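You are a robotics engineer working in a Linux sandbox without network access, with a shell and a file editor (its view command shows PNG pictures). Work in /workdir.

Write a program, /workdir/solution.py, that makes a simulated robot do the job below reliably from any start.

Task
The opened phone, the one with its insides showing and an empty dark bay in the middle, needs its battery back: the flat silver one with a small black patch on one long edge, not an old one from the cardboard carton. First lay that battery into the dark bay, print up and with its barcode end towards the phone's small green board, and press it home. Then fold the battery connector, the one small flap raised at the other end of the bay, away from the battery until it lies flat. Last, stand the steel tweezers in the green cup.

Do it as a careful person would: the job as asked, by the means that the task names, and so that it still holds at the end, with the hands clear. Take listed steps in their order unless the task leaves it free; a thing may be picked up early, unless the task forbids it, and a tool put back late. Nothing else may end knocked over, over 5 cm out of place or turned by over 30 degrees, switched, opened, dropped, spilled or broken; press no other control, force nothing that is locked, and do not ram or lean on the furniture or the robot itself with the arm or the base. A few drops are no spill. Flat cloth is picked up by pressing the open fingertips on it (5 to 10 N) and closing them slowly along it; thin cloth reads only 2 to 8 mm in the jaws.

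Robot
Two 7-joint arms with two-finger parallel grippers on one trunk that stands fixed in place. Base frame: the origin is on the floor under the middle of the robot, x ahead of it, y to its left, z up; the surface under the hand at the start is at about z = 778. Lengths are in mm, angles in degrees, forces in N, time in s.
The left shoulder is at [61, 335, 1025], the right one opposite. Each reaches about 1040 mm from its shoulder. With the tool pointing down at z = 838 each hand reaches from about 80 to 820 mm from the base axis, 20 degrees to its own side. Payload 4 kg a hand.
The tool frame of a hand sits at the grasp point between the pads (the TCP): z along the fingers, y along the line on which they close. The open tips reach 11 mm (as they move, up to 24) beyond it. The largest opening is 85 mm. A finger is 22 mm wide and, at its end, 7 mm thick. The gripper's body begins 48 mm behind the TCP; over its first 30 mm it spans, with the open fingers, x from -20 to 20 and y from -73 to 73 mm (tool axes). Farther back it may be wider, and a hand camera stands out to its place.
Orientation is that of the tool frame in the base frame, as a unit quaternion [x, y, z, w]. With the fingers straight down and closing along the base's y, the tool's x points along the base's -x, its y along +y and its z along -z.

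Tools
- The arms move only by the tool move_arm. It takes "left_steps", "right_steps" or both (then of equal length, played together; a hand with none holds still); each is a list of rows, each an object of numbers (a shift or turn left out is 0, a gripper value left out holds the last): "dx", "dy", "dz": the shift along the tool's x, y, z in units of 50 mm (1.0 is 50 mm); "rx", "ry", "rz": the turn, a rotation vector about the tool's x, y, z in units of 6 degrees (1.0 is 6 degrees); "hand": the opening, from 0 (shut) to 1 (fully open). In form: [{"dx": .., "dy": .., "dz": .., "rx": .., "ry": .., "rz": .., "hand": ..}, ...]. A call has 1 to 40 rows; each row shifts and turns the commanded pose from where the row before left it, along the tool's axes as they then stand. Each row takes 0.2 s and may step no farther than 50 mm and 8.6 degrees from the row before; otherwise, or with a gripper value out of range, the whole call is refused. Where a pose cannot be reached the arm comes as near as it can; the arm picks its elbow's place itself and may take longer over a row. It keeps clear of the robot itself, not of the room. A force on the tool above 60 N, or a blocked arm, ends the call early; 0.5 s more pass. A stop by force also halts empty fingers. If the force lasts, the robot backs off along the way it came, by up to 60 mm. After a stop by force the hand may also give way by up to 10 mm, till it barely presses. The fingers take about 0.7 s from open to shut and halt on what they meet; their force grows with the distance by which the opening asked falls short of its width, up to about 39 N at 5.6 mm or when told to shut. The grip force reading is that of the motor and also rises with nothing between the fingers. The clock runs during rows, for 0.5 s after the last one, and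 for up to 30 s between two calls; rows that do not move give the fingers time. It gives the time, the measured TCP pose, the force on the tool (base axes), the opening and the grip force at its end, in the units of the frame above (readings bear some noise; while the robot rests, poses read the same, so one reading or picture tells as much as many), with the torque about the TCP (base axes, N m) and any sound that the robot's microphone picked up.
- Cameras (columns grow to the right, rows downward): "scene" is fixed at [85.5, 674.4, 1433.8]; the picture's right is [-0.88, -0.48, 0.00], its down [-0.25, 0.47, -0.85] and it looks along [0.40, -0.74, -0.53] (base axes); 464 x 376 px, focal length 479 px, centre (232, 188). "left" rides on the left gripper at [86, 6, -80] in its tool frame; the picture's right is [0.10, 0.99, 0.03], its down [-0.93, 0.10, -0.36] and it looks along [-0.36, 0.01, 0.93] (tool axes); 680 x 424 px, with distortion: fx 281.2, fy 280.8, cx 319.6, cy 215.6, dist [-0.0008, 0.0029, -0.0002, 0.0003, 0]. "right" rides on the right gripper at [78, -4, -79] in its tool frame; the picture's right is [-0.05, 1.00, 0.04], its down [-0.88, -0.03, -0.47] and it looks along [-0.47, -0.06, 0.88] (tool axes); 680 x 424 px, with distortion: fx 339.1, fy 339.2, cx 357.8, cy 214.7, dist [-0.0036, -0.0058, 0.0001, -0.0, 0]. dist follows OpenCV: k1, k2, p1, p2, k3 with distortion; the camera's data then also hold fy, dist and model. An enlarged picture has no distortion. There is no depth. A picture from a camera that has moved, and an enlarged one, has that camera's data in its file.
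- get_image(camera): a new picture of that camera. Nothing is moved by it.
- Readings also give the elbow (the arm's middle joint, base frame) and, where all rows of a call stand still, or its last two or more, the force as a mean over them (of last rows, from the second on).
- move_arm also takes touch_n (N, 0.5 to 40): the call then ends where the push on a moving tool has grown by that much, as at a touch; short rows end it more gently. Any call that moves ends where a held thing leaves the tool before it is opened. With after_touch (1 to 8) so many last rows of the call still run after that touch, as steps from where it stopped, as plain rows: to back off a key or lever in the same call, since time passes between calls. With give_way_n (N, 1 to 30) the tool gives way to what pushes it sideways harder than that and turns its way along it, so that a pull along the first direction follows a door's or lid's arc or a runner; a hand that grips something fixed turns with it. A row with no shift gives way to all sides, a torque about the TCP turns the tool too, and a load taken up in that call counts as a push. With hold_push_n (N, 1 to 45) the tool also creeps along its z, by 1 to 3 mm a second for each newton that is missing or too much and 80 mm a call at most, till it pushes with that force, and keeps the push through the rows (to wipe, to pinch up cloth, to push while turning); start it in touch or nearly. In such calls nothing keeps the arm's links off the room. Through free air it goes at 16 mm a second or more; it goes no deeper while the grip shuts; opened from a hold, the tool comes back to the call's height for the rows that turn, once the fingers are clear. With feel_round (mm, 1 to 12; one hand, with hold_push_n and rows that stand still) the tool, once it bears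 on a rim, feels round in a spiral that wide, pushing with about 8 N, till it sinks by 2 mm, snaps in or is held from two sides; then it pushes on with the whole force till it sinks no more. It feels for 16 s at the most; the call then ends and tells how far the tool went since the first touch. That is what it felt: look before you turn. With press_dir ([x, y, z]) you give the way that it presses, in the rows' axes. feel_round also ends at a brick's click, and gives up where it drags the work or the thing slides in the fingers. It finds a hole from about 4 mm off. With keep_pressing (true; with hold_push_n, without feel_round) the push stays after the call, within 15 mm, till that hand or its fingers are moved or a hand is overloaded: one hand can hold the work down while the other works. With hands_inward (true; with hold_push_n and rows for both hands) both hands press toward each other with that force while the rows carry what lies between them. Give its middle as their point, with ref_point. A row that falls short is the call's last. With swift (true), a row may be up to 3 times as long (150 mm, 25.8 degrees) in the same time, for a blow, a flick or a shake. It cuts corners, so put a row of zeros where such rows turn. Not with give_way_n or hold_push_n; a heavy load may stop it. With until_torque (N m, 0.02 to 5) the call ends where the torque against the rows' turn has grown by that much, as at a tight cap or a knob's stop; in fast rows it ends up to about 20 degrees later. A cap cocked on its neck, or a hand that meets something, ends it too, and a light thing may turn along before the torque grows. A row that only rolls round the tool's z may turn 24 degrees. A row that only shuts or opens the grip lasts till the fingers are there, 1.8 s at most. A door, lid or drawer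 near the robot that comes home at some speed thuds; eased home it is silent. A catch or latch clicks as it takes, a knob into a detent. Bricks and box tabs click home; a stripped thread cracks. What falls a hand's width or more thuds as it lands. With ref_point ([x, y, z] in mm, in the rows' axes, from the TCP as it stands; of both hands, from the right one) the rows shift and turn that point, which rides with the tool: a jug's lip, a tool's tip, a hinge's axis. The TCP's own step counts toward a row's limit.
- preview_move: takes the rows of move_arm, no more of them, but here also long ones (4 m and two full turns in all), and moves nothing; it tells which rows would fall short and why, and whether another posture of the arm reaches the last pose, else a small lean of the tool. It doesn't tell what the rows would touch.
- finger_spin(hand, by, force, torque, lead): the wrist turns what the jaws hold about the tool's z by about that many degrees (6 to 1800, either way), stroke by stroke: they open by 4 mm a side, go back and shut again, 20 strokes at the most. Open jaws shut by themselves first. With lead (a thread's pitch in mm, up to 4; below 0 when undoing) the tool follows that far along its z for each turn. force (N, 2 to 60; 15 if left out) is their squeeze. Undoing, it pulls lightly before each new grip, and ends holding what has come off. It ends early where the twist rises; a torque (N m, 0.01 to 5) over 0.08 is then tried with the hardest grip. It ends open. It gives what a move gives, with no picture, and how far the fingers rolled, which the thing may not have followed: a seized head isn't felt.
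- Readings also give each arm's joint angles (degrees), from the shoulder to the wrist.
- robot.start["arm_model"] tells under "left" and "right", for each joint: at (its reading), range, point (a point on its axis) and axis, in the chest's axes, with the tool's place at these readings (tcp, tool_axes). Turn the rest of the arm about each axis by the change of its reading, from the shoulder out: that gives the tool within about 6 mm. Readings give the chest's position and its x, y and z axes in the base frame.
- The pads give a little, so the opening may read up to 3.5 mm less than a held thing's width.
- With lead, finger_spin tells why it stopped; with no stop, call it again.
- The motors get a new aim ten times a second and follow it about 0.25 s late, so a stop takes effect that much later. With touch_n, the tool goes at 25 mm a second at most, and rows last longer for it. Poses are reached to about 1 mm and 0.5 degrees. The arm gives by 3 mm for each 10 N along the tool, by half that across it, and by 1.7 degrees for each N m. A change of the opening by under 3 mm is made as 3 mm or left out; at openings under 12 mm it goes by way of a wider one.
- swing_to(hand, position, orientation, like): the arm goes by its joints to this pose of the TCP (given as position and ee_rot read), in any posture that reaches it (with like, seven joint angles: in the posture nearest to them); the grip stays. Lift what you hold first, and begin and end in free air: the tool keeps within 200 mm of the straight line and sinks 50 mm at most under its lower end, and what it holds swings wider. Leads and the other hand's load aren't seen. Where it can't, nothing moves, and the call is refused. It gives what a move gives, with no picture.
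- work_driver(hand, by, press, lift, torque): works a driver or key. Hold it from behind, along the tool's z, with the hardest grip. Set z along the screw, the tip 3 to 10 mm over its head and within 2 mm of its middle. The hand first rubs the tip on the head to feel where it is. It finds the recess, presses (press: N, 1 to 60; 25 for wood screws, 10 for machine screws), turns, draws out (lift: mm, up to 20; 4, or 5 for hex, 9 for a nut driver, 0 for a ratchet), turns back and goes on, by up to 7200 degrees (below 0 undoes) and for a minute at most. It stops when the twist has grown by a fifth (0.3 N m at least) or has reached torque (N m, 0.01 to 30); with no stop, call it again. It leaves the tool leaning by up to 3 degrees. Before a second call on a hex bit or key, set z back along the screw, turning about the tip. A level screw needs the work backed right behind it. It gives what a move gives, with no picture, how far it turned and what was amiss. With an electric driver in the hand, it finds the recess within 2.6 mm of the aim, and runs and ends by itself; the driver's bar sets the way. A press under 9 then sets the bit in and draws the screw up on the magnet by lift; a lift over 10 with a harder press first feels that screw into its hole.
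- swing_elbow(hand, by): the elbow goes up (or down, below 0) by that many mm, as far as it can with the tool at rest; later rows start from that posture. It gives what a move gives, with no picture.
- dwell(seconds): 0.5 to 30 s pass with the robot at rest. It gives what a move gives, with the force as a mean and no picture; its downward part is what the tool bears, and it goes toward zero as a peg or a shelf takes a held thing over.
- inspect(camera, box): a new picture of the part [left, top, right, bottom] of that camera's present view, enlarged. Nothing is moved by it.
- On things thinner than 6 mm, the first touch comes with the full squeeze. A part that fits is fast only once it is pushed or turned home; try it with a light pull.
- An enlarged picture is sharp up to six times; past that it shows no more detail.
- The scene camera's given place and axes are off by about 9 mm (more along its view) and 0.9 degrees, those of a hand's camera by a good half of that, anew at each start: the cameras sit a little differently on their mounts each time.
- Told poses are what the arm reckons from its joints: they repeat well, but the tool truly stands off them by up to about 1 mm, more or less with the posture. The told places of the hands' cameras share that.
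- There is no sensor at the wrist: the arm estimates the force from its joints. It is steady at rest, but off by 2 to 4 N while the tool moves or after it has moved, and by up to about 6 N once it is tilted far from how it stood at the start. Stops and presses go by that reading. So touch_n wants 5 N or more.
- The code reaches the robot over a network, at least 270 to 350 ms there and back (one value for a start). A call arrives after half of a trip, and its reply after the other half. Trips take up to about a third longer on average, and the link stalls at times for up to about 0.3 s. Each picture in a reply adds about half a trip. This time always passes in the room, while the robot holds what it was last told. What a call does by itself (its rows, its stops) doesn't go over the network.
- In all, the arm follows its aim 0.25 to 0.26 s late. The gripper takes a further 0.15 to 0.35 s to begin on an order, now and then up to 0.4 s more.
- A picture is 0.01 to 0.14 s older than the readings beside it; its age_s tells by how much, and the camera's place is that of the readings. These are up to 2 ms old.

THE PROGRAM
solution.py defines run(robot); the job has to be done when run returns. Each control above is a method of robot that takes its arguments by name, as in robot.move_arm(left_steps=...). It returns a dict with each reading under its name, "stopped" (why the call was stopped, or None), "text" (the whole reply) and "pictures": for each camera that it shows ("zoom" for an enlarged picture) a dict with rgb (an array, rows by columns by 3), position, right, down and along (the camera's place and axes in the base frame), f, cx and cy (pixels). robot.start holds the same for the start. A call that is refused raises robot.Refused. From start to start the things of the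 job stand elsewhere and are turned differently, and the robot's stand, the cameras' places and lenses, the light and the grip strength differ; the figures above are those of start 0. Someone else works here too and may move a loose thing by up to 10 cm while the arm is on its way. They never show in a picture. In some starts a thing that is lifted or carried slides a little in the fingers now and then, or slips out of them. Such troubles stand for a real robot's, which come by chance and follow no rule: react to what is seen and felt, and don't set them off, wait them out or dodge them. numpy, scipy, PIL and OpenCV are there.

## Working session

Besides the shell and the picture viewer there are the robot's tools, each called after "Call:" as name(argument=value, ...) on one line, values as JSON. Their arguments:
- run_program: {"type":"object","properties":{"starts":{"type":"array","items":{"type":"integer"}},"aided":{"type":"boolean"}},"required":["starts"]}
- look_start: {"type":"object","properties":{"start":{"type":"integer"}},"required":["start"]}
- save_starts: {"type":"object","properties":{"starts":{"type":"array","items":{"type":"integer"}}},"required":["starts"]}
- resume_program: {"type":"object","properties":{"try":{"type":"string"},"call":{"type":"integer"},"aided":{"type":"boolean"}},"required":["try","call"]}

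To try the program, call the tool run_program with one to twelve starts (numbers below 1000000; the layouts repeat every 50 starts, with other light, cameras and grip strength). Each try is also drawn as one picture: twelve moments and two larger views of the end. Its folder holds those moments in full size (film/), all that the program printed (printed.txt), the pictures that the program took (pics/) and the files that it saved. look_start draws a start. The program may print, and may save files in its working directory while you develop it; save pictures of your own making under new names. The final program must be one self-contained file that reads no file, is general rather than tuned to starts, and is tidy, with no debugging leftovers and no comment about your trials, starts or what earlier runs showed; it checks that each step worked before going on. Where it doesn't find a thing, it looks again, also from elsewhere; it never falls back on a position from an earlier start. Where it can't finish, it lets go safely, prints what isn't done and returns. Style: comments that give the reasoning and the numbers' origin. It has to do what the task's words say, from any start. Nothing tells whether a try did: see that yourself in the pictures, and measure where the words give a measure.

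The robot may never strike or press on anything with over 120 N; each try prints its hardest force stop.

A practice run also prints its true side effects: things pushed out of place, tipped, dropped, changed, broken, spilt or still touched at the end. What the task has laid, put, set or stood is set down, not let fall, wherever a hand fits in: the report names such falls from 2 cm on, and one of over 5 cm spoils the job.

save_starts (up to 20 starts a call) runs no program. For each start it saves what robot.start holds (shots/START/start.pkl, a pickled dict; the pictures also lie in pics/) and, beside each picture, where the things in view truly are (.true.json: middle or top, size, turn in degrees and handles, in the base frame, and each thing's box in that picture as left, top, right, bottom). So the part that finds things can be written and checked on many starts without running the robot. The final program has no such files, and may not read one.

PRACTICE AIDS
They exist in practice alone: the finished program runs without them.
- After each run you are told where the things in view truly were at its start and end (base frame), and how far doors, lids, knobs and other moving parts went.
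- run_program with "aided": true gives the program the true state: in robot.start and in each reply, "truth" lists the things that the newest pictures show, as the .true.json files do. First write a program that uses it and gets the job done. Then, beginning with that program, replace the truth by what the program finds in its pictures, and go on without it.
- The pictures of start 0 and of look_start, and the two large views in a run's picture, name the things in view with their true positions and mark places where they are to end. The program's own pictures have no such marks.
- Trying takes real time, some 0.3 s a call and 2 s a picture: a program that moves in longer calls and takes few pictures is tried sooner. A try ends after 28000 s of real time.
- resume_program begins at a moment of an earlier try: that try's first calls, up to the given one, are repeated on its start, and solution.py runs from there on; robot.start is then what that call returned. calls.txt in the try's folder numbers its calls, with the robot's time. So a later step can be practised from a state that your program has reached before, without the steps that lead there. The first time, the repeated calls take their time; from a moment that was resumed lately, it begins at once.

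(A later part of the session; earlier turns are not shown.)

```bash
cd /workdir; cat dev/p2.py
```

```text
class Job:
    def __init__(self, robot):
        self.robot = robot
        self.hand = Hand(robot, "right")
        self.phone = None
        self.rim_z = BENCH_Z + MAT_THICK + RIM_HEIGHT
        self.taken_at = None
        self.lost_at = None
        self.battery_home = None

    @property
    def mat_z(self):
        return self.rim_z - RIM_HEIGHT

    @property
    def bench_z(self):
        return self.mat_z - MAT_THICK

    def risen(self, height):
        aim = self.hand.aim
        return aim.moved(UP * max(0.0, self.mat_z + height - aim.place[2]))

    def go(self, *goals, **options):
        hand = self.hand
        if not hand.move(*goals, **options) and (hand.stopped or not hand.move(goals[-1], **options)):
            raise Setback("a move was cut short: " + (hand.stopped or "out of reach"))

    def surveys(self):
        posts = [(440, 30, 180, 260), (430, 30, 90, 260), (560, -80, 180, 260), (420, 130, 180, 260), (400, -60, 0, 260)]
        if self.lost_at is not None:
            x, y, _ = self.lost_at
            posts = [(min(x - 40, 700), y, 180, 130), (min(x, 700), y, 120, 130)] + posts
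        for x, y, heading, reach in posts:
            self.go(self.risen(170), pointing_down([x, y, self.mat_z + 250], heading))
            self.hand.grip(MAX_GAP)
            middle = np.array([x, y, self.mat_z] if reach > 200 else self.lost_at)
            yield self.hand.look(middle + corners(reach, reach)), middle, reach

    def let_go(self):
        hand = self.hand
        if self.taken_at is not None:
            if hand.holds:
                above = self.taken_at.moved(UP * max(hand.aim.place[2] - self.taken_at.place[2], 18))
                if hand.move(Frame([*hand.aim.place[:2], above.place[2]], hand.aim.axes), above, pace=20):
                    hand.move(self.taken_at, pace=4, touch_n=6)
            self.taken_at, self.lost_at = None, [*hand.pose.place[:2], self.mat_z]
            hand.grip(min(hand.gap + 8, MAX_GAP))
        hand.move(self.risen(80), pace=15)

    # ---- the phone

    def search_phone(self):
        for view, middle, reach in self.surveys():
            for _, guess in match_sketch(view, PHONE_SKETCH, middle + UP * RIM_HEIGHT, reach + 20, lightness=0.0):
                close = self.hand.look(guess(corners(68, 58)))
                phone = fit_phone(close, guess, find_bosses(close, guess, doubt=25), least=11)
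                if phone is not None:
                    self.phone = phone if green_end_ahead(close, phone) else Frame.level(phone.place, phone.yaw + 180)
                    return
        raise Setback("the opened phone was not found")

    def calibrate(self, attempt):
        hand = self.hand
        hand.mount_error = np.zeros(6)
        self.search_phone()
        sights = []
        inward = -np.sign(self.phone.place[1])
        for aside, height, heading in ((70, 150, 180), (0, 85, 180), (45, 85, 90), (0, 85, 0), (0, 55, 90)):
            x, y, _ = self.phone.place
            self.go(pointing_down([x, y + aside * inward, self.rim_z + height], heading + 10 * attempt))
            view = hand.look(self.phone(corners(75, 72)))
            bosses, pixels = find_bosses(view, self.phone, doubt=26)
            if len(bosses) >= 11:
                sights.append((view, bosses, pixels))
                hand.mount_error, self.phone = fit_mount(sights, self.phone)
        if len(sights) < 4:
            raise Setback("the phone was not seen from enough sides")
        self.go(pointing_down([*self.phone.place[:2], self.rim_z + tip_reach(66) + 19], self.phone.yaw + 180), gap=66)
        self.check_phone()
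        if not hand.touch(38):
            raise Setback("the phone's rim was not felt")
        self.check_phone()
        self.rim_z = hand.pose.place[2] - tip_reach(hand.gap)
        error = self.rim_z - self.phone.place[2]
        hand.mount_error[:3] -= error * hand.mount.axes[2]
        self.phone = self.phone.moved(UP * error)

    def check_phone(self):
        view = self.hand.look(self.phone(corners(52, 42)))
        phone = fit_phone(view, self.phone, find_bosses(view, self.phone, doubt=6.5), least=5)
        if phone is None or length(phone.place - self.phone.place) > 5:
            raise Setback("the phone is no longer where it was")
        self.phone = phone
        return view

    def over_phone(self):
        for searched in (False, True):
            self.go(self.risen(65), self.phone * pointing_down([0, 36, 60], 270))
            self.hand.grip(MAX_GAP)
            try:
                return self.check_phone()
            except Setback:
                if searched:
                    raise
            self.search_phone()
            self.phone.place[2] = self.rim_z

    # ---- the battery

    def locate_battery(self):
        for view, middle, reach in self.surveys():
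            for _, guess in match_sketch(view, BATTERY_SKETCH, middle + UP * RIM_HEIGHT, reach, lightness=1.0):
                battery = fit_battery(self.hand.look(guess(corners(52, 44))), guess)
                if battery is not None:
                    return battery
        raise Setback("the new battery was not found")

    def see_battery(self, guess):
        battery = fit_battery(self.hand.look(guess(corners(46, 39))), guess)
        if battery is None:
            raise Setback("the battery is no longer where it was")
        return battery

    def seat_misses(self, battery):
        return self.phone.local(battery(corners(*BATTERY_HALF))) - corners(*BATTERY_HALF) - SEAT

    def feel_battery(self):
        if abs(self.hand.gap - BATTERY_GAP) > 2.0 or not self.hand.holds:
            raise Setback("the battery is not in the fingers")

    def pick_battery(self, battery, along):
        hand = self.hand
        opening = 68.0
        for height in (45, 9):
            self.go(battery * pointing_down([along, 0, tip_reach(opening) + height], 180), gap=opening)
            battery = self.see_battery(battery)
        above = battery * pointing_down([along, 0, tip_reach(opening) + 2], 180)
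        self.go(above, pace=5)
        hand.settle(above, within=0.7)
        hand.touch(14)
        depth = tip_reach(hand.gap) - battery.local(hand.pose.place)[2]
        if depth < 2.5:
            raise Setback("the fingers do not get down beside the battery")
        self.go(hand.aim * Frame([0, 0, -0.6 - max(0.0, depth - BATTERY_THICK - 0.5)]), pace=3)
        self.taken_at = self.battery_home * battery.inverse() * hand.aim
        hand.grip(BATTERY_GAP - 3.0)
        self.feel_battery()
        held = hand.pose.inverse() * battery
        held.place[1] = 0.0
        self.go(hand.aim.moved(UP * max(self.mat_z + BATTERY_THICK + 18 - battery.place[2], 10.0)), pace=6)
        return held

    def place_battery(self, held):
        hand = self.hand

        def over_bay(ahead, clear):
            tool = self.phone * Frame([SEAT[0] + ahead, 0, BATTERY_THICK + clear]) * held.inverse()
            lowest = tool(corners(9, 38) + UP * tip_reach(BATTERY_GAP))[:, 2].min() - self.phone.place[2]
            return tool.moved(UP * max(0.0, clear - lowest))

        turning = over_bay(18, 12)
        if abs(wrap(turning.yaw - hand.aim.yaw)) > 20:
            self.go(Frame(turning.place, hand.aim.axes), turning, pace=15)
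        self.go(over_bay(46, 12), pace=15)
        self.check_phone()
        self.feel_battery()
        held = hand.pose.inverse() * self.see_battery(hand.pose * held)
        self.go(over_bay(4, 9), over_bay(4, 2), pace=8)
        self.go(over_bay(0, 1.5), pace=2)
        for round_ in range(8):
            hand.settle(over_bay(0, 1.5), within=0.22, tries=10 if round_ else 0)
            self.feel_battery()
            view = hand.look(self.phone(corners(48, 41)))
            phone = fit_phone(view, self.phone, track_bosses(view, self.phone), least=4)
            battery = fit_battery(view, hand.pose * held)
            if phone is None or battery is None:
                raise Setback("the phone or the battery has shifted")
            self.phone, held = phone, hand.pose.inverse() * battery
            if abs(self.seat_misses(battery)[:, :2]).max() < 0.25 + 0.04 * round_:
                break
        hand.grip(68.0)
        self.taken_at = None

    def push_battery(self, misses):
        places = corners(*BATTERY_HALF)
        overhang = (misses * np.sign(places))[:, :2]
        sides = np.sign(places[:, :2])
        raised = sides * (misses[:, 2] @ sides) / 4
        corner, axis = np.unravel_index((overhang + 2 * raised).argmax(), overhang.shape)
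        outward = np.eye(3)[axis] * np.sign(places[corner, axis])
        spot = places[corner] * 0.7 if np.ptp(misses[:, axis]) > 1.5 and (axis or outward[0] > 0) else np.zeros(3)
        spot[axis] = places[corner, axis]
        home = SEAT + spot + outward * 5.8 + UP * (tip_reach(0) - 0.2)
        start, end = (self.phone * pointing_down(home + outward * out, 180 if axis else 270)
                      for out in (overhang.max() + 5, 0))
        self.go(start.moved(UP * 35), start.moved(UP * 8), gap=0.0, pace=10)
        self.go(start, pace=2, touch_n=6)
        self.hand.settle(start, within=0.5)
        self.hand.move(self.hand.aim.moved(end.place - start.place), pace=1.0, touch_n=6)
        self.go(self.risen(65))

    def lay_battery(self, attempt):
        battery = self.locate_battery()
        self.battery_home = self.battery_home or battery
        if length(battery.place - self.phone(SEAT)) > 25 or abs(wrap(battery.yaw - self.phone.yaw)) > 8:
            if attempt and length(battery.place - self.phone.place) > 85:
                self.over_phone()
            self.place_battery(self.pick_battery(battery, along=(0, 0, 14, -14)[attempt % 4]))
        for _ in range(6):
            view = self.over_phone()
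            guess = match_sketch(view, BATTERY_SKETCH, self.phone(SEAT), 75, lightness=1.0)[0][1]
            battery = fit_battery(view, guess)
            if battery is None or abs(self.seat_misses(battery)).max() > 30:
                break
            misses = self.seat_misses(battery)
            if abs(misses).max() < 1.2:
                self.lost_at = None
                return
            self.push_battery(misses)
        raise Setback("the battery does not lie in the bay")

    def press(self, forces, sound):
        for force in forces:
            self.hand.touch(8 + force, force)
            if sound in self.hand.heard:
                break
        return self.hand.pose.place[2] - tip_reach(0) - self.phone.place[2]

    def press_battery(self, attempt):
        if attempt:
            self.over_phone()
        above = self.phone * pointing_down(SEAT + UP * (tip_reach(0) + 5), 270)
        self.hand.grip(0.0)
        self.go(above.moved(UP * 15), above, pace=15)
        self.hand.touch(14)
        self.press((16, 24, 32, 40), "snap")
        self.go(above.moved(UP * 10))
        battery = fit_battery(self.over_phone(), self.phone * Frame(SEAT))
        if battery is None or abs(self.seat_misses(battery)).max() > 1.2 or "snap" not in self.hand.heard:
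            raise Setback("the battery has not snapped home")

    # ---- the connector

    def fold_connector(self, attempt):
        hand = self.hand
        if attempt:
            self.over_phone()
        start, end = (self.phone * pointing_down([x, FLAP_Y, tip_reach(0) + 3.8], 270) for x in (-27, -50))
        self.go(start.moved(UP * 12), gap=0.0, pace=8)
        self.go(start, pace=4)
        hand.settle(start, within=0.6)
        self.go(hand.aim.moved(end.place - start.place), pace=2)
        hand.settle(end, within=0.6)
        height = self.press((6, 10, 14, 18 + 8 * attempt), "click")
        self.go(end.moved(UP * 15))
        if not flap_is_flat(self.over_phone(), self.phone) or height > 1.5 or "click" not in hand.heard:
            raise Setback("the connector has not clicked flat")

    # ---- the tweezers

    def locate_cup(self):
        for y, heading in ((-70, 180), (-200, 160), (50, 200)):
            axes = turn([0, -20, 0]) @ pointing_down(UP, heading).axes
            self.go(self.risen(170), Frame([600, y, self.mat_z + 270], axes))
            self.hand.grip(MAX_GAP)
            cup = find_cup(self.hand.look(), self.bench_z)
            if cup is not None:
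                return cup
        raise Setback("the green cup was not found")

    def cup_from_afar(self):
        picture = self.robot.get_image(camera="scene")["pictures"]["scene"]
        return find_cup(View(picture, np.zeros(6)), self.bench_z)

    def see_tweezers(self, guess, flat):
        view = self.hand.look(guess(corners(85, 20) + [TWEEZERS_LONG / 2, 0, 5]))
        score, tweezers = match_tweezers(view, guess, flat, (15, 8), np.arange(-5, 5.1, 0.25), (1.5, 0.2))[0]
        return tweezers if score > (0.7 if flat else 0.62) else None

    def locate_tweezers(self):
        for view, middle, reach in self.surveys():
            for flat in (False, True):
                for _, guess in match_tweezers(view, Frame(middle), flat, (reach, reach), range(360), (4, 0.5)):
                    tweezers = self.see_tweezers(guess, flat)
                    if tweezers is not None:
                        return tweezers, flat
        raise Setback("the tweezers were not found")

    def feel_tweezers(self):
        if not self.hand.holds or self.hand.gap > 12:
            raise Setback("the tweezers are not in the fingers")

    def pick_tweezers(self, tweezers, flat, along, aside):
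        hand = self.hand
        self.go(tweezers * pointing_down([70, 0, 170], 180), tweezers * pointing_down([70, 0, 110], 180), gap=40.0)
        for ahead, height in ((70, 105), (35, 55)):
            self.go(tweezers * pointing_down([ahead, 0, height], 180), pace=5, touch_n=10)
            tweezers = self.see_tweezers(tweezers, flat)
            if tweezers is None:
                raise Setback("the tweezers are no longer where they were")
        opening = 17.0 if flat or along < 0 else 12.0
        if along < 0:
            tweezers, along = tweezers * Frame.level([TWEEZERS_LONG, 0, 0], 180), -along
            self.go(self.risen(110), tweezers * pointing_down([along, 0, 110], 180))
        above = tweezers * pointing_down([along, aside, tip_reach(opening) + 19], 180)
        self.go(above, gap=opening, pace=4, touch_n=10)
        hand.settle(above, within=0.8)
        hand.touch(32, pace=2.5)
        hand.touch(14)
        self.go(hand.aim.moved(UP * 1.0))
        self.taken_at = hand.aim
        hand.grip(0.0)
        self.feel_tweezers()
        tips = hand.pose.local(tweezers([TWEEZERS_LONG, 0, 0])) * [1, 0, 0] + UP * (tip_reach(0) - 1)
        self.go(self.risen(110), pace=15)
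        return tips

    def holding_over(self, cup, tips, offset):
        site = Frame.level(cup, bearing(cup - SHOULDER))
        lean = np.interp(length((cup - SHOULDER)[:2]), (990, 1040), (72, 88))
        axes = site.axes @ turn([0, -lean, 0]) @ FINGERS_DOWN
        return Frame(site(offset) - axes @ tips, axes)

    def put_in_cup(self, cup, tips):
        hand = self.hand
        site = Frame.level(cup, bearing(cup - SHOULDER))
        middle = np.array([hand.aim.place[0] + 110, hand.aim.place[1] + 60, self.mat_z + 120])
        self.go(Frame(middle, hand.aim.axes), pointing_down(middle, site.yaw + 40), pace=20)
        for swing in (40, -40):
            self.go(site * Frame([-140, 0, 170], turn(UP * swing) @ turn([0, -62, 0]) @ FINGERS_DOWN), pace=20)
            self.feel_tweezers()
            cup = find_cup(hand.look(), self.bench_z)
            if cup is not None:
                break
        else:
            raise Setback("the cup is no longer in sight")
        before = self.cup_from_afar()
        for _ in range(4):
            self.go(self.holding_over(cup, tips, [-13, 0, CUP_HEIGHT + 25]), pace=20)
            now = self.cup_from_afar()
            if before is None or now is None or length(now - before) < 6:
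                break
            cup, before = cup + now - before, now
        self.feel_tweezers()
        hand.move(self.holding_over(cup, tips, [-11, 0, -12]), pace=5, touch_n=5)
        self.feel_tweezers()
        if hand.pose(tips)[2] > cup[2] + 30:
            self.go(self.holding_over(cup, tips, [-13, 0, CUP_HEIGHT + 40]))
            raise Setback("the tweezers do not go down into the cup")
        hand.grip(45.0)
        self.taken_at = None
        self.go(hand.aim * Frame([15, 0, -70]), pace=15)
        return cup

    def tweezers_stand(self, cup):
        view = self.hand.look(cup_outline(cup - UP * 20, 1.6))
        cup = find_cup(view, self.bench_z)
        return cup is not None and not cup_is_empty(view, cup)

    def stand_tweezers(self, attempt):
        cup = self.locate_cup()
        if attempt and self.tweezers_stand(cup):
            return
        along, aside = ((36, 0), (36, 0), (36, 0), (-38, 0), (24, 0))[attempt % 5]
        self.put_in_cup(cup, self.pick_tweezers(*self.locate_tweezers(), along, aside))
        if not self.tweezers_stand(self.locate_cup()):
            raise Setback("the tweezers are not in the cup")


def park_left_arm(robot):
    hand = Hand(robot, "left")
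    hand.move(Frame([*hand.aim.place[:2], max(hand.aim.place[2], 1080)], hand.aim.axes),
              pointing_down([380, 450, 1150], 210))


def run(robot):
    park_left_arm(robot)
    job = Job(robot)
    steps = [("find the phone", job.calibrate, 4),
             ("lay the battery into the bay", job.lay_battery, 24),
             ("press the battery home", job.press_battery, 3),
             ("fold the connector flat", job.fold_connector, 3),
             ("stand the tweezers in the cup", job.stand_tweezers, 8)]
    for index, (_, step, tries) in enumerate(steps):
        for attempt in range(tries):
            try:
                step(attempt)
                break
            except (Setback, robot.Refused) as setback:
                reason = str(setback)
                job.let_go()
        else:
            job.hand.move(job.risen(200))
            print(f"Not done: {'; '.join(name for name, _, _ in steps[index:])} ({reason}).")
            return
```

```bash
cd /workdir; cat dev/p1.py
```

```text
import itertools

import cv2
import numpy as np
from scipy import ndimage
from scipy.optimize import least_squares
from scipy.spatial.transform import Rotation

UP = np.array([0.0, 0.0, 1.0])
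MAX_GAP = 85.0
MOUNT_DOUBT = np.array([3.0, 3.0, 12.0, 0.5, 0.5, 0.5])

BOSSES = np.array([[x, y, 0.0] for y in (-32.9, 32.9) for x in np.arange(-35.0, 36.0, 14.0)])
SEAT = np.array([-1.0, 0.0, 1.8])
RIM_HEIGHT = 5.6
MAT_THICK = 3.0
BENCH_Z = 778.0
BATTERY_HALF = np.array([39.2, 30.7])
BATTERY_LINE = np.array([37.6, 29.45])
BATTERY_THICK = 4.3
BATTERY_GAP = 61.9
BARCODE = (15.7, 35.4, -7.6, 4.7)
PATCH = (-10.8, 10.8, 17.5, 30.3)

FLAP_Y = 22.0
FLAP_HEAD = (-48.8, -45.6, 18.6, 25.6)
TWEEZERS_LONG = 131.0
TWEEZERS_ON_EDGE = ((0, 131), (0.7, 5.9))
TWEEZERS_FLAT = ((0, 45, 80, 131), (4.0, 5.0, 5.0, 1.2))
CUP_HEIGHT = 70.0
CUP_RADII = (20.8, 30.0)
SHOULDER = np.array([61.0, -335.0, 1025.0])

BRASS = np.float32([0.5, 0.5, -0.7])
MAT_COLOUR = (105, 106, 100)
PHONE_SKETCH = [((-106, 63, -41, 41), MAT_COLOUR), ((-101, 59, -36, 36), (98, 96, 99)),
                ((41, 57, -33, 33), (90, 125, 85)), ((-98, -42, -32, 32), (80, 110, 145)),
                ((-74, -52, -14, 28), (185, 170, 150)), ((-73, -64, 0, 20), (220, 150, 110))]
BATTERY_SKETCH = [((-44, 44, -36, 36), MAT_COLOUR), ((-39, 39, -31, 31), (175, 172, 165)),
                  (BARCODE, (200, 198, 192)), (PATCH, (55, 55, 55))]


class Setback(Exception):
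    """An attempt at a step has failed; the step may be begun again from a fresh look."""


def turn(vector):
    return Rotation.from_rotvec(vector, degrees=True).as_matrix()


def turn_vector(matrix):
    return Rotation.from_matrix(matrix).as_rotvec(degrees=True)


def wrap(angle, middle=0.0):
    return (angle - middle + 180.0) % 360.0 - 180.0 + middle


def bearing(vector):
    return np.degrees(np.arctan2(vector[1], vector[0]))


def length(vector):
    return np.linalg.norm(vector, axis=-1)


class Frame:
    """A place and three axes (the columns of a matrix)."""

    def __init__(self, place, axes=np.eye(3)):
        self.place = np.array(place, float)
        self.axes = axes

    @classmethod
    def level(cls, place, yaw):
        return cls(place, turn(UP * yaw))

    def __call__(self, points):
        return np.asarray(points, float) @ self.axes.T + self.place

    def __mul__(self, other):
        return Frame(self(other.place), self.axes @ other.axes)

    def inverse(self):
        return Frame(-self.place @ self.axes, self.axes.T)

    def local(self, points):
        return (np.asarray(points, float) - self.place) @ self.axes

    def moved(self, shift):
        return Frame(self.place + shift, self.axes)

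    def nudged(self, step):
        return self * Frame(step[:3], turn(step[3:]))

    def step_to(self, other):
        step = self.inverse() * other
        return np.concatenate([step.place, turn_vector(step.axes)])

    @property
    def yaw(self):
        return bearing(self.axes[:, 0])

    @property
    def tilt(self):
        return np.degrees(np.arccos(min(1.0, abs(self.axes[2, 2]))))


class View:
    def __init__(self, picture, mount_error):
        self.rgb = np.ascontiguousarray(picture["rgb"], np.float32)
        axes = np.array([picture["right"], picture["down"], picture["along"]]).T
        self.told = Frame(picture["position"], Rotation.from_matrix(axes).as_matrix())
        self.camera = self.told.nudged(mount_error)
        self.focal = np.array([picture["f"], picture.get("fy", picture["f"])])
        self.centre = np.array([picture["cx"], picture["cy"]])

    def pixels(self, points, camera=None):
        seen = (camera or self.camera).local(points)
        return self.centre + self.focal * seen[..., :2] / np.maximum(seen[..., 2:], 1.0)

    def on_plane(self, pixels, plane):
        camera = plane.inverse() * self.camera
        flat = (np.asarray(pixels, float) - self.centre) / self.focal
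        rays = flat @ camera.axes[:, :2].T + camera.axes[:, 2]
        return camera.place - rays * camera.place[2] / rays[..., 2:]

    def shows(self, points):
        pixels = self.pixels(points)
        return np.all((pixels > 1) & (pixels < np.array(self.rgb.shape[1::-1]) - 2), axis=-1)

    def colours(self, points):
        pixels = self.pixels(points).astype(np.float32)
        return cv2.remap(self.rgb, pixels[..., 0], pixels[..., 1], cv2.INTER_CUBIC,
                         borderMode=cv2.BORDER_REPLICATE).clip(0, 255)


def plane_grid(box, step):
    dx, dy = np.broadcast_to(step, 2)
    x, y = np.meshgrid(np.arange(box[0], box[1] + dx / 2, dx), np.arange(box[2], box[3] + dy / 2, dy))
    return np.stack([x, y, np.zeros_like(x)], axis=-1)


def shades(rgb, lightness):
    r, g, b = np.moveaxis(np.log(rgb + 20.0), -1, 0)
    return np.stack([lightness * (r + g + b) / 3, 1.5 * (r - b), 2.5 * (g - (r + b) / 2)], axis=-1).astype(np.float32)


def peak_offset(before, at, after):
    return 0.5 * (before - after) / np.minimum(before - 2 * at + after, -1e-9)


def best_distinct(found, count=4):
    kept = []
    for score, frame in sorted(found, key=lambda item: -item[0]):
        if all(length(frame.place - other.place) > 20 or abs(wrap(frame.yaw - other.yaw)) > 30 for _, other in kept):
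            kept.append((score, frame))
    return kept[:count]


def match_sketch(view, sketch, around, radius, lightness):
    step = 1.5
    cells = plane_grid(sketch[0][0], step)
    drawing = np.zeros(cells.shape, np.float32)
    for (x0, x1, y0, y1), colour in sketch:
        drawing[(cells[..., 0] >= x0) & (cells[..., 0] < x1 + step / 2)
                & (cells[..., 1] >= y0) & (cells[..., 1] < y1 + step / 2)] = colour
    drawing = shades(cv2.GaussianBlur(drawing, (0, 0), 1.0), lightness)
    grid = plane_grid((-radius, radius, -radius, radius), step)
    found = []
    for yaw in range(0, 360, 5):
        plane = Frame.level(around, yaw)
        top = shades(cv2.GaussianBlur(view.colours(plane(grid)), (0, 0), 0.7), lightness)
        score = cv2.matchTemplate(top, drawing, cv2.TM_CCOEFF_NORMED)
        places = plane(grid[:score.shape[0], :score.shape[1]] - cells[0, 0])
        score[~view.shows(places)] = 0
        best = np.unravel_index(score.argmax(), score.shape)
        found.append((score[best], Frame.level(places[best], yaw)))
    return best_distinct(found)


def find_bosses(view, guess, doubt):
    step = 0.2
    grid = guess(plane_grid(np.array([-1, 1, -1, 1]) * (42 + doubt), step))
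    brass = view.colours(grid) @ BRASS
    radius = length(plane_grid((-2, 2, -2, 2), step))
    ring = ndimage.gaussian_filter(((radius > 0.8) & (radius < 1.5)).astype(np.float32), 1.2)
    score = cv2.matchTemplate(np.pad(brass, len(ring) // 2, mode="edge"), ring, cv2.TM_CCOEFF_NORMED)
    peaks = (score == ndimage.maximum_filter(score, 15)) & (score > 0.55) & view.shows(grid)
    i, j = np.array(np.nonzero(peaks[1:-1, 1:-1])) + 1
    rings = guess.local(grid[i, j])
    rings[:, 0] += step * peak_offset(score[i, j - 1], score[i, j], score[i, j + 1])
    rings[:, 1] += step * peak_offset(score[i - 1, j], score[i, j], score[i + 1, j])
    best, best_votes = None, 0
    for yaw, scale in itertools.product(range(-6, 7, 2), 1 + doubt * np.linspace(-0.006, 0.006, 7)):
        shifts = rings[:, None] - scale * BOSSES @ turn(UP * yaw).T
        for shift in shifts[length(shifts) < doubt]:
            misses = length(shifts - shift)
            votes = np.maximum(0, 1 - (misses.min(0) / 2.5) ** 2).sum()
            if votes > best_votes:
                best, best_votes = misses, votes
    if best_votes < 4.5:
        return BOSSES[:0], np.zeros((0, 2))
    hit = best.min(0) < 2.5
    bosses, rings = BOSSES[hit], rings[best.argmin(0)[hit]]
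    true = length((bosses + UP) @ np.linalg.lstsq(bosses + UP, rings, rcond=None)[0] - rings) < 0.9
    return bosses[true], view.pixels(guess(rings[true]))


def track_bosses(view, guess):
    step = 0.1
    cells = plane_grid((-2.2, 2.2, 0.2, 2.2), step)
    arc = ndimage.gaussian_filter(np.float32(abs(length(cells) - 1.15) < 0.35), 0.2 / step)
    grid = plane_grid((-4.2, 4.2, -1.3, 3.7), step)
    hit, seen = [], []
    for boss in BOSSES:
        outward = [1, np.sign(boss[1]), 1]
        score = cv2.matchTemplate(view.colours(guess(boss + grid * outward)) @ BRASS, arc, cv2.TM_CCOEFF_NORMED)
        best = np.unravel_index(score.argmax(), score.shape)
        seen.append(guess(boss + (grid[best] - cells[0, 0]) * outward))
        hit.append(score[best] > 0.7 and view.shows(seen[-1]))
    return BOSSES[hit], view.pixels(seen)[hit]


def fit_phone(view, guess, found, least):
    bosses, pixels = found
    if len(bosses) < least:
        return None
    fit = least_squares(lambda x: (view.pixels(Frame.level(x[:3], x[3])(bosses)) - pixels).ravel(),
                        [*guess.place, guess.yaw], loss="soft_l1", f_scale=0.5)
    return Frame.level(fit.x[:3], fit.x[3]) if np.median(abs(fit.fun)) < 2.0 else None


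def box_edges(box, spacing, margin):
    x0, x1, y0, y1 = box
    xs = np.linspace(x0 + margin, x1 - margin, max(2, round((x1 - x0) / spacing)))
    ys = np.linspace(y0 + margin, y1 - margin, max(2, round((y1 - y0) / spacing)))
    return np.array([[[x, y, 0], [0, side, 0]] for y, side in ((y0, -1), (y1, 1)) for x in xs]
                    + [[[x, y, 0], [side, 0, 0]] for x, side in ((x0, -1), (x1, 1)) for y in ys], float)


def battery_border(half):
    edges = box_edges((-half[0], half[0], -half[1], half[1]), 4.0, 4.0)
    return edges[(abs(edges[:, 0, 0]) > PATCH[1] + 3) | (edges[:, 0, 1] < 0)]


def trace_edges(view, frame, edges, kind, span):
    step = 0.05
    points, normals = edges[:, 0], edges[:, 1]
    offsets = np.arange(-span - 1, span + 1 + step / 2, step)
    across = points[:, None] + offsets[:, None] * normals[:, None]
    sideways = np.cross(normals, UP)[:, None]
    profile = np.mean([view.colours(frame(across + s * sideways)).mean(-1) for s in np.linspace(-1.5, 1.5, 11)], 0)
    profile /= profile.max(1, keepdims=True) + 10
    if kind == "line":
        response = -ndimage.gaussian_filter1d(profile, 0.22 / step, order=2, truncate=6) * (0.22 / step) ** 2
    else:
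        response = ndimage.gaussian_filter1d(profile, 0.3 / step, order=1) * (0.3 / step)
        response *= 1 if kind == "dark inside" else -1
    rows, best = np.arange(len(points)), np.where(abs(offsets) <= span, response, -1).argmax(1)
    seen = frame(points + offsets[best, None] * normals)
    good = (response[rows, best] > 0.015) & (abs(offsets[best]) < span - step) & view.shows(seen)
    return edges[good], view.pixels(seen[good])


def fit_battery(view, guess, slack=(3.0, 4.0)):
    patch = box_edges(PATCH, 3.0, 4.5)
    patch = (patch[patch[:, 1, 1] <= 0], "dark inside")
    label = (box_edges(BARCODE, 4.0, 2.5), "light inside")
    outline = (battery_border(BATTERY_HALF), "light inside")
    line = (battery_border(BATTERY_LINE), "line")
    weights = np.array([0, 0, 1 / slack[0], 1 / slack[1], 1 / slack[1], 0])
    step = np.zeros(6)
    for parts, span, noise in (((outline, patch), 5.0, 0.6), ((outline, patch), 2.0, 0.3),
                               ((line, patch, label), 0.9, 0.1), ((line, patch, label), 0.6, 0.08)):
        frame = guess.nudged(step)
        traced = [trace_edges(view, frame, edges, kind, span) for edges, kind in parts]
        edges, pixels = (np.concatenate(column) for column in zip(*traced))
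        if len(edges) < 20:
            return None

        def misses(x):
            off = np.sum((view.on_plane(pixels, guess.nudged(x)) - edges[:, 0]) * edges[:, 1], axis=1)
            return np.concatenate([off / noise, x * weights])

        fit = least_squares(misses, step, loss="cauchy" if span < 5 else "soft_l1")
        step = fit.x
    share = np.sum(abs(fit.fun[:-6]) * noise < 0.25) / sum(len(edges) for edges, _ in parts)
    return guess.nudged(step) if share > 0.55 else None


def tip_reach(gap):
    return np.sqrt(57.15 ** 2 - (gap / 2 - 6.5) ** 2) - 32.5


FINGERS_DOWN = np.diag([1.0, -1.0, -1.0])


def pointing_down(place, heading):
    return Frame(place, turn(UP * heading) @ FINGERS_DOWN)


class Hand:
    def __init__(self, robot, side):
        self.robot, self.side = robot, side
        self.mid_heading = 65.0 if side == "right" else -15.0
        self.mount_error = np.zeros(6)
        self.heard = ""
        self.read(robot.dwell(seconds=0.5))
        self.aim = self.pose
        self.lens = None

    def read(self, reply):
        self.pose = Frame(reply[self.side + "_position"], Rotation.from_quat(reply[self.side + "_ee_rot"]).as_matrix())
        self.gap = reply[self.side + "_finger_gap"]
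        self.stopped = reply["stopped"]
        self.holds = self.gap > 1.0 and reply[self.side + "_finger_force"] > 6
        self.heard += "".join(line for line in reply["text"].splitlines() if line.startswith("heard"))

    def lean_and_heading(self, frame):
        along = frame.axes[:, 2]
        axis = np.cross(-UP, along)
        lean = axis / max(length(axis), 1e-9) * np.degrees(np.arctan2(length(axis), -along[2]))
        return np.append(lean, wrap(bearing(turn(-lean) @ frame.axes[:, 0]), self.mid_heading))

    def path(self, start, goal, pace, turn_pace=7.0):
        a, b = self.lean_and_heading(start), self.lean_and_heading(goal)
        if abs(wrap(b[3] - a[3])) < 20:
            b[3] = wrap(b[3], a[3])
        turning = length(b[:3] - a[:3]) + abs(b[3] - a[3])
        count = int(max(1, np.ceil(length(goal.place - start.place) / pace), np.ceil(turning / turn_pace)))
        frames = []
        for part in np.arange(1, count + 1) / count:
            now = a + part * (b - a)
            frames.append(Frame(start.place + part * (goal.place - start.place),
                                turn(now[:3]) @ turn(UP * now[3]) @ FINGERS_DOWN))
        return frames

    def rows(self, frames):
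        rows = []
        for before, after in zip([self.aim] + frames, frames):
            values = before.step_to(after) / np.repeat([50.0, 6.0], 3)
            rows.append(dict(zip(("dx", "dy", "dz", "rx", "ry", "rz"), map(float, values))))
        return rows

    def send(self, rows, **options):
        self.read(self.robot.move_arm(**{self.side + "_steps": rows}, **options))

    def move(self, *goals, pace=40.0, gap=None, **options):
        frames = []
        for goal in goals:
            frames += self.path(frames[-1] if frames else self.aim, goal, pace)
        frames.append(frames[-1])
        for first in range(0, len(frames), 40):
            part = frames[first:first + 40]
            rows = self.rows(part)
            if gap is not None:
                rows[0]["hand"] = gap / MAX_GAP
            start = self.aim
            self.send(rows, **options)
            self.aim = part[-1]
            if self.stopped and "touch_n" in options and len(goals) == 1:
                way = (self.aim.place - start.place) / max(length(self.aim.place - start.place), 1e-9)
                self.aim = Frame(start.place + way * ((self.pose.place - start.place) @ way), self.aim.axes)
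                return False
            if self.stopped or length(self.pose.place - self.aim.place) > 4:
                self.aim = self.pose
                return False
            self.aim = self.aim.nudged(0.3 * self.aim.step_to(self.pose))
        return True

    def settle(self, goal, within, tries=6):
        for _ in range(tries):
            step = self.pose.step_to(goal)
            if all(abs(step) < [within, within, 0.8, 1.0, 1.0, 0.8 * within]):
                break
            if not self.move(self.aim.nudged(0.7 * step), pace=3.0):
                break

    def grip(self, gap):
        self.send([{"hand": gap / MAX_GAP}, {"dz": 0.0}])

    def touch(self, distance, force=6.0, pace=1.5):
        return not self.move(self.aim * Frame([0, 0, distance]), pace=pace, touch_n=force)

    def look(self, points=None):
        if points is None or self.lens is None:
            self.lens = View(self.robot.get_image(camera=self.side)["pictures"][self.side], self.mount_error)
            self.mount = self.pose.inverse() * self.lens.told
            if points is None:
                return self.lens
        size = np.array(self.lens.rgb.shape[1::-1])
        pixels = self.lens.pixels(points, (self.pose * self.mount).nudged(self.mount_error)).clip(0, size)
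        half = size / 2 * np.clip(max(np.ptp(pixels, axis=0) / size), 1 / 6, 1)
        middle = np.clip((pixels.min(0) + pixels.max(0)) / 2, half, size - half)
        box = [int(round(v)) for v in (*(middle - half), *(middle + half))]
        return View(self.robot.inspect(camera=self.side, box=box)["pictures"]["zoom"], self.mount_error)


def corners(half_x, half_y):
    return np.array([[x, y, 0.0] for x in (-half_x, half_x) for y in (-half_y, half_y)])


def fit_mount(sights, phone):
    def misses(x):
        frame = Frame.level(x[6:9], x[9])
        wobble = x[10:].reshape(-1, 6)
        off = [(view.pixels(frame(bosses), view.told.nudged(x[:6] + w)) - pixels).ravel() / 0.2
               for (view, bosses, pixels), w in zip(sights, wobble)]
        return np.concatenate(off + [(wobble / np.repeat([0.25, 0.04], 3)).ravel(), x[:6] / MOUNT_DOUBT,
                                     [(x[8] - BENCH_Z - MAT_THICK - RIM_HEIGHT) / 6.0]])

    first = np.concatenate([np.zeros(6), phone.place, [phone.yaw], np.zeros(6 * len(sights))])
    x = least_squares(misses, least_squares(misses, first).x, loss="soft_l1").x
    if abs(x[10:].reshape(-1, 6)[:, :3]).max() > 1.5:
        raise Setback("the phone has moved between two pictures")
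    return x[:6], Frame.level(x[6:9], x[9])


def green_end_ahead(view, phone):
    ahead, behind = (np.median(shades(view.colours(phone(plane_grid((x, x + 6, -28, 16), 1.0))), 0), axis=(0, 1)).sum()
                     for x in (43, -50))
    return ahead > behind
```

```bash
cd /workdir; cat dev/p3.py; cat dev/debug.py; cat mk.sh; cat dev/lg; cat dev/sub.py; cat dev/views.py; cat dev/off.py
```

```text
def flap_is_flat(view, phone):
    grey = view.colours(phone(plane_grid(FLAP_HEAD, 0.3))).mean(-1)
    return np.percentile(grey, 4) > 0.75 * np.percentile(grey, 90)


def match_tweezers(view, around, flat, reach, turns, step):
    box = np.array([-15 if flat else 36, TWEEZERS_LONG + 15, -8, 8])
    cells = plane_grid(box, step)
    x, y = cells[..., 0], cells[..., 1]
    spread = np.interp(x, *(TWEEZERS_FLAT if flat else TWEEZERS_ON_EDGE))
    legs = [np.float32(np.maximum(0, 1 - abs(y - side * spread) / (0.9 if flat else 0.6)) * np.sign(x * (TWEEZERS_LONG - x)))
            for side in (-1, 1)]
    grid = plane_grid(box + np.repeat(reach, 2) * [-1, 1, -1, 1], step)
    beside = round(1.5 / step[1])
    found = []
    for angle in turns:
        plane = Frame.level(around.place, around.yaw + angle)
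        points = plane(grid + UP * 6)
        lines = np.log(view.colours(points).mean(-1) + 20)
        if flat:
            lines = 3 * abs(ndimage.gaussian_filter(lines, (0.5 / step[1], 2 / step[0]), order=(1, 0))) / step[1]
        ridge = lines - np.maximum(np.roll(lines, beside, 0), np.roll(lines, -beside, 0))
        ridge = np.float32(np.clip(ridge / 0.1, 0, 1) * view.shows(points))
        score = np.minimum(*(cv2.matchTemplate(ridge, leg / leg.clip(0).sum(), cv2.TM_CCORR) for leg in legs))
        best = np.unravel_index(score.argmax(), score.shape)
        found.append((score[best], Frame.level(plane(grid[best] - cells[0, 0]), plane.yaw)))
    return best_distinct(found)


def cup_outline(foot, scale=1.0):
    ring = turn(np.outer(np.arange(0, 360, 10), UP))[:, :, 0]
    return foot + scale * np.concatenate([ring * CUP_RADII[0], ring * CUP_RADII[1] + UP * CUP_HEIGHT])


def lime(rgb):
    hue, saturation, value = np.moveaxis(cv2.cvtColor(cv2.GaussianBlur(rgb, (0, 0), 0.7), cv2.COLOR_RGB2HSV), -1, 0)
    return (hue > 62) & (hue < 115) & (saturation > 0.42) & (value > 30)


def find_cup(view, bench_z):
    mask = ndimage.binary_opening(lime(view.rgb))
    labels, count = ndimage.label(ndimage.binary_dilation(mask, iterations=max(3, round(view.focal[0] / 80))))
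    ways = turn(np.outer(np.arange(0, 360, 15), UP))[:, :2, 0].T
    for label in range(1, count + 1):
        pixels = np.argwhere(mask & (labels == label))[:, ::-1]
        if len(pixels) < 100:
            continue
        extent = (pixels @ ways).max(0) + 0.5
        first = view.on_plane(pixels.mean(0), Frame(UP * (bench_z + CUP_HEIGHT / 2))) + UP * bench_z
        pixel_size = length(first - view.camera.place) / view.focal[0]

        def misses(x):
            drawn = view.pixels(cup_outline(first + [x[0], x[1], 0], 1 + x[2]))
            return np.append(pixel_size * ((drawn @ ways).max(0) - extent), 30 * x[2])

        fit = least_squares(misses, np.zeros(3), loss="soft_l1")
        if np.mean(abs(fit.fun)) < 2.0 and abs(fit.x[2]) < 0.15:
            return first + [fit.x[0], fit.x[1], 0]
    return None


def cup_is_empty(view, foot):
    mouth = plane_grid((-30, 30, -30, 30), 0.5)
    grey = np.log(view.colours(foot + UP * CUP_HEIGHT + mouth).mean(-1) + 20)
    detail = abs(ndimage.gaussian_filter(grey, 1) - ndimage.gaussian_filter(grey, 4))
    return np.percentile(detail[length(mouth) < 20], 95) < 0.08


# ---------------------------------------------------------------- development only
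import pickle as _pk, time as _time, functools as _ft
np.set_printoptions(precision=2, suppress=True, linewidth=200)
_LOG = open('log.txt', 'w')
def P(*a):
    print(' '.join(' '.join(str(x) if not isinstance(x, (float, np.floating)) else '%.2f' % x for x in a).split()).replace('[ ', '[').replace(' ]', ']'), file=_LOG, flush=True)
Frame.__repr__ = lambda s: '<%.2f %.2f %.2f y%.2f t%.2f>' % (*s.place, s.yaw, s.tilt)
TRUTH = {}
class Spy:
    def __init__(s, r):
        s._r = r; s.n = 0; s.start = r.start; s.Refused = r.Refused
        for t in r.start.get('truth', []): TRUTH[t['name']] = t
    def __getattr__(s, name):
        f = getattr(s._r, name)
        def call(**k):
            r = f(**k); s.n += 1; s.last = r
            for t in r.get('truth', []):
                o = TRUTH.get(t['name']); TRUTH[t['name']] = t
                if o and t['name'] in ('opened phone', 'phone battery', 'steel tweezers', 'green cup') and length(np.subtract(o['centre'], t['centre'])) > 3: P('  TRUTH', t['name'], o['centre'], '->', t['centre'], t['yaw'], t.get('tilt'))
            if name in ('move_arm', 'swing_to', 'swing_elbow'):
                h = 'left' if 'left_steps' in k or k.get('hand') == 'left' else 'right'
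                extra = [l[:130] for l in r['text'].split('\n') if not l.startswith(('left_', 'right_', 'time', 'chest', 'right joints', 'left joints'))]
                extra = [l.replace('the force on the tool changed by as much as was asked; the commanded pose now lies on the row', 'TOUCH') for l in extra]
                P('  #%d' % s.n, h[0], 't%.0f' % r['time'], r[h + '_position'], 'F', r[h + '_contact_force'], 'g', r[h + '_finger_gap'], r[h + '_finger_force'], 'j', np.round(r[h + '_joint angles']).astype(int), *extra)
            return r
        return call
_look = Hand.look
def _saved_look(self, *a, **k):
    v = _look(self, *a, **k); v.n = self.robot.n
    pic = list(self.robot.last['pictures'].values())[0]
    _pk.dump(dict(pic=pic, err=self.mount_error.copy(), pose=(self.pose.place, self.pose.axes), gap=self.gap, truth=self.robot.last.get('truth')), open('view%03d.pkl' % v.n, 'wb'))
    return v
Hand.look = _saved_look
View.__repr__ = lambda s: 'view%d' % getattr(s, 'n', -1)
def _traced(f):
    @_ft.wraps(f)
    def g(*a, **k):
        t = _time.process_time(); r = f(*a, **k)
        P(f.__name__, *[x for x in a if isinstance(x, (View, Frame))], '->', r, '(%.1fs)' % (_time.process_time() - t))
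        return r
    return g
for _n in ('match_sketch', 'fit_phone', 'fit_battery', 'fit_mount', 'match_tweezers', 'find_cup', 'cup_is_empty', 'flap_is_flat'):
    if _n in globals(): globals()[_n] = _traced(globals()[_n])
def _init(self, *a):
    Exception.__init__(self, *a); P('SETBACK', *a); print('setback:', *a)
Setback.__init__ = _init
def _step(f):
    @_ft.wraps(f)
    def g(self, *a, **k):
        P('==', f.__name__, *a, k or ''); r = f(self, *a, **k)
        if r is not None: P('  =', f.__name__, r)
        return r
    return g
for _n in ('calibrate', 'lay_battery', 'pick_battery', 'place_battery', 'push_battery', 'press', 'press_battery', 'fold_connector', 'stand_tweezers', 'pick_tweezers', 'put_in_cup', 'let_go', 'seat_misses'):
    if hasattr(Job, _n): setattr(Job, _n, _step(getattr(Job, _n)))
_run = run
def run(robot):
    _run(Spy(robot))
cd /workdir; cat dev/p1.py dev/p3.py dev/p2.py dev/debug.py $1 > solution.py; python3 -m py_compile solution.py
#!/bin/bash
sed 's/ j \[[^]]*\]//; s/ ([0-9.]*s)$//; s/np.float[0-9]*(\([-0-9.]\{1,4\}\)[0-9]*)/\1/g' /workdir/runs/$1/log.txt | cut -c1-${2:-210}
p1,p2,p3='/workdir/dev/p1.py','/workdir/dev/p2.py','/workdir/dev/p3.py'
def sub(path, old, new):
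    s=open(path).read(); assert s.count(old)==1,(path,old,s.count(old)); open(path,'w').write(s.replace(old,new))
def cut(path, a, b, new):
    s=open(path).read(); assert s.count(a)==1,(a,s.count(a)); i=s.index(a); j=s.index(b,i); open(path,'w').write(s[:i]+new+s[j:])
import sys,pickle,cv2
sys.path.insert(0,'/workdir/dev')
from mont import mont
# views.py cols run:n,n,n run:n ...
ims=[]
for a in sys.argv[2:]:
    r,ns=a.split(':')
    for n in ns.split(','):
        im=pickle.load(open(f'/workdir/runs/{r}/view{int(n):03d}.pkl','rb'))['pic']['rgb'][...,::-1].copy()
        cv2.putText(im,f'{r}:{n}',(2,14),0,.5,(0,255,255));ims.append(im)
c=int(sys.argv[1])
mont(ims,'/workdir/v/a.png',c,(680,424) if c<3 else (510,318) if c==3 else (400,250))
import sys,pickle,json,glob,time
sys.path.insert(0,'/workdir/dev')
import numpy as np,cv2
np.set_printoptions(precision=2,suppress=True,linewidth=180)
def load(M,run,n):
    d=pickle.load(open(f'/workdir/runs/{run}/view{n:03d}.pkl','rb'));v=M.View(d['pic'],d['err']);v.d=d
    v.T={t['name']:t for t in d['truth'] or []};return v
def shot(M,s,c):
    d=pickle.load(open(f'/workdir/shots/{s}/start.pkl','rb'));v=M.View(d['pictures'][c],np.zeros(6))
    v.T={t['name']:t for t in json.load(open(f'/workdir/shots/{s}/pics/000_{c}.true.json'))['things']};return v
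def bgr(im): return np.ascontiguousarray(im.clip(0,255).astype(np.uint8)[...,::-1])
```

```bash
cd /workdir; dev/lg 020_start14 190 | sed -n '/== stand_tweezers 0/,$p' | head -70
```

```text
== stand_tweezers 0
#91 r t148 [599.7, -69.4, 1058.7] F [-0.7, 1.2, -1.4] g 85.20 0.00
#92 r t149 [599.5, -69.3, 1058.9] F [-0.1, 1.3, -1.4] g 85.20 0.10
find_cup view93 -> [841.56 -230.76 785.54]
#94 r t151 [438.7, 30.1, 1038.4] F [1.9, -0.7, -1.0] g 85.20 0.10
#95 r t153 [439.3, 29.9, 1038.5] F [1.9, -0.5, -0.8] g 85.20 0.10
match_tweezers view96 <440.00 30.00 788.54 y0.00 t0.00> -> [(0.88, <366.33 -113.24 788.54 y13.00 t0.00>), (0.36, <327.98 -185.21 788.54 y-74.00 t0.00>), (0.35, <346.30 -202.56 788.54 y-78.00
match_tweezers view97 <366.33 -113.24 788.54 y13.00 t0.00> -> [(0.92, <367.75 -112.71 788.54 y13.00 t0.00>)]
== pick_tweezers <367.75 -112.71 788.54 y13.00 t0.00> False 36 0
#98 r t162 [435.3, -97.4, 898.2] F [0.7, -1.0, -0.7] g 39.60 0.00
#99 r t163 [436.1, -96.8, 893.9] F [1.9, -0.2, -2.4] g 39.60 0.00
match_tweezers view100 <367.75 -112.71 788.54 y13.00 t0.00> -> [(0.93, <364.16 -109.95 788.54 y11.00 t0.00>)]
#101 r t167 [398.8, -103.5, 843.0] F [2.9, 0.6, -1.1] g 39.60 0.00
match_tweezers view102 <364.16 -109.95 788.54 y11.00 t0.00> -> [(0.92, <364.12 -109.75 788.54 y10.75 t0.00>)]
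#103 r t170 [399.2, -103.0, 832.0] F [0.6, -0.1, -1.3] g 11.70 0.00
#104 r t172 [399.4, -102.9, 813.5] F [0.6, -1.3, 1.5] g 11.70 0.10 stopped in row 9 (right hand): TOUCH's lin
#105 r t174 [399.3, -102.8, 813.5] F [0.4, -1.5, 0.9] g 11.70 0.00 stopped in row 4 (right hand): TOUCH's lin
#106 r t175 [399.5, -102.9, 814.4] F [0.7, -0.6, -0.7] g 11.70 0.00
#107 r t176 [399.4, -102.9, 814.3] F [0.6, -0.4, -1.0] g 3.30 28.90
TRUTH steel tweezers [428.0, -96.0, 794.0] -> [428.0, -97.0, 878.0] 9.00 1
#108 r t179 [399.6, -103.3, 898.7] F [1.0, -0.3, -2.0] g 3.30 28.30
= pick_tweezers [-95.16 0. 23.28]
== put_in_cup [841.56 -230.76 785.54] [-95.16 0. 23.28]
TRUTH steel tweezers [428.0, -97.0, 878.0] -> [491.0, -66.0, 888.0] -135.00 1
#109 r t185 [509.5, -43.2, 908.1] F [1.1, -1.2, -0.2] g 3.30 28.60
TRUTH steel tweezers [491.0, -66.0, 888.0] -> [707.0, -247.0, 919.0] -138.00 63
#110 r t189 [702.8, -249.9, 954.9] F [-1.6, 1.7, -3.5] g 3.30 28.10
find_cup view111 -> [841.28 -229.45 785.54]
find_cup view-1 -> [840.37 -241.15 785.54]
TRUTH steel tweezers [707.0, -247.0, 919.0] -> [846.0, -230.0, 944.0] 179.00 73
#113 r t194 [835.2, -230.5, 977.6] F [-4.2, 0.3, -0.2] g 3.30 28.50
find_cup view-1 -> [840.98 -241.65 785.54]
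TRUTH steel tweezers [847.0, -230.0, 944.0] -> [847.0, -230.0, 917.0] 180.00 73
#115 r t196 [836.0, -230.8, 951.3] F [1.5, -0.6, -2.4] g 3.30 28.60 stopped in row 7 (right hand): TOUCH's lin
TRUTH steel tweezers [847.0, -230.0, 917.0] -> [846.0, -230.0, 959.0] 180.00 73
#116 r t198 [835.3, -230.3, 992.8] F [-1.5, -0.4, -2.4] g 3.30 29.30
SETBACK the tweezers do not go down into the cup
== let_go
TRUTH steel tweezers [846.0, -230.0, 959.0] -> [428.0, -97.0, 972.0] 8.00 2
#117 r t206 [399.5, -103.7, 993.2] F [2.1, -0.9, -1.8] g 3.30 29.00
TRUTH steel tweezers [428.0, -97.0, 972.0] -> [428.0, -97.0, 811.0] 8.00 1
#118 r t215 [399.3, -103.5, 832.7] F [2.4, -0.3, 1.3] g 3.30 28.30
TRUTH steel tweezers [428.0, -97.0, 811.0] -> [428.0, -96.0, 794.0] 9.00 1
#119 r t217 [400.0, -102.9, 815.3] F [1.8, -1.4, 4.7] g 3.30 28.90
#120 r t219 [400.0, -102.9, 815.4] F [2.6, -1.2, 0.9] g 11.10 0.00
#121 r t221 [400.2, -103.6, 867.7] F [-0.4, 0.2, -1.4] g 11.10 0.00
== stand_tweezers 1
#122 r t224 [599.6, -69.9, 1058.0] F [0.0, 0.1, -2.2] g 11.10 0.10
#123 r t226 [599.5, -69.9, 1058.1] F [0.0, 0.1, -2.1] g 85.20 0.00
find_cup view124 -> [841.88 -230.65 785.54]
find_cup view125 -> [841.31 -229.64 785.54]
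cup_is_empty view125 -> True
#126 r t230 [359.8, -103.3, 1037.9] F [1.5, -0.7, -2.7] g 85.20 0.10
#127 r t231 [360.2, -103.2, 1037.8] F [1.6, -0.6, -2.7] g 85.20 0.00
match_tweezers view128 <400.00 -102.90 788.54 y0.00 t0.00> -> [(0.92, <366.72 -109.88 788.54 y11.00 t0.00>), (0.38, <279.77 -114.80 788.54 y-91.00 t0.00>), (0.34, <321.26 -174.21 788.54 y-62
match_tweezers view129 <366.72 -109.88 788.54 y11.00 t0.00> -> [(0.95, <365.25 -110.16 788.54 y11.00 t0.00>)]
== pick_tweezers <365.25 -110.16 788.54 y11.00 t0.00> False 36 0
#130 r t236 [433.4, -97.2, 898.3] F [1.1, 0.0, -2.5] g 39.90 0.10
#131 r t237 [434.0, -96.6, 893.9] F [0.8, -0.7, -1.2] g 39.90 0.10
match_tweezers view132 <365.25 -110.16 788.54 y11.00 t0.00> -> [(0.94, <365.07 -109.18 788.54 y10.50 t0.00>)]
#133 r t242 [399.0, -103.3, 842.7] F [1.8, -0.2, -0.6] g 39.90 0.10
match_tweezers view134 <365.07 -109.18 788.54 y10.50 t0.00> -> [(0.92, <365.07 -109.18 788.54 y10.50 t0.00>)]
#135 r t244 [400.6, -102.5, 831.9] F [0.5, -2.1, 1.2] g 12.00 0.00
#136 r t246 [400.3, -102.9, 813.2] F [0.9, -0.7, 1.4] g 12.00 0.00 stopped in row 10 (right hand): TOUCH's li
#137 r t248 [400.4, -102.8, 813.2] F [0.5, -0.8, -0.1] g 12.00 0.00 stopped in row 4 (right hand): TOUCH's lin
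#138 r t249 [400.5, -103.1, 814.4] F [2.0, 0.2, -0.8] g 12.00 0.00
#139 r t251 [400.5, -103.0, 814.3] F [1.8, 0.1, -0.6] g 3.30 28.50
TRUTH steel tweezers [428.0, -97.0, 794.0] -> [428.0, -97.0, 878.0] 9.00 2
#140 r t254 [400.1, -102.8, 898.6] F [1.6, -0.8, -2.0] g 3.30 28.90
= pick_tweezers [-95.08 0. 23.28]
```

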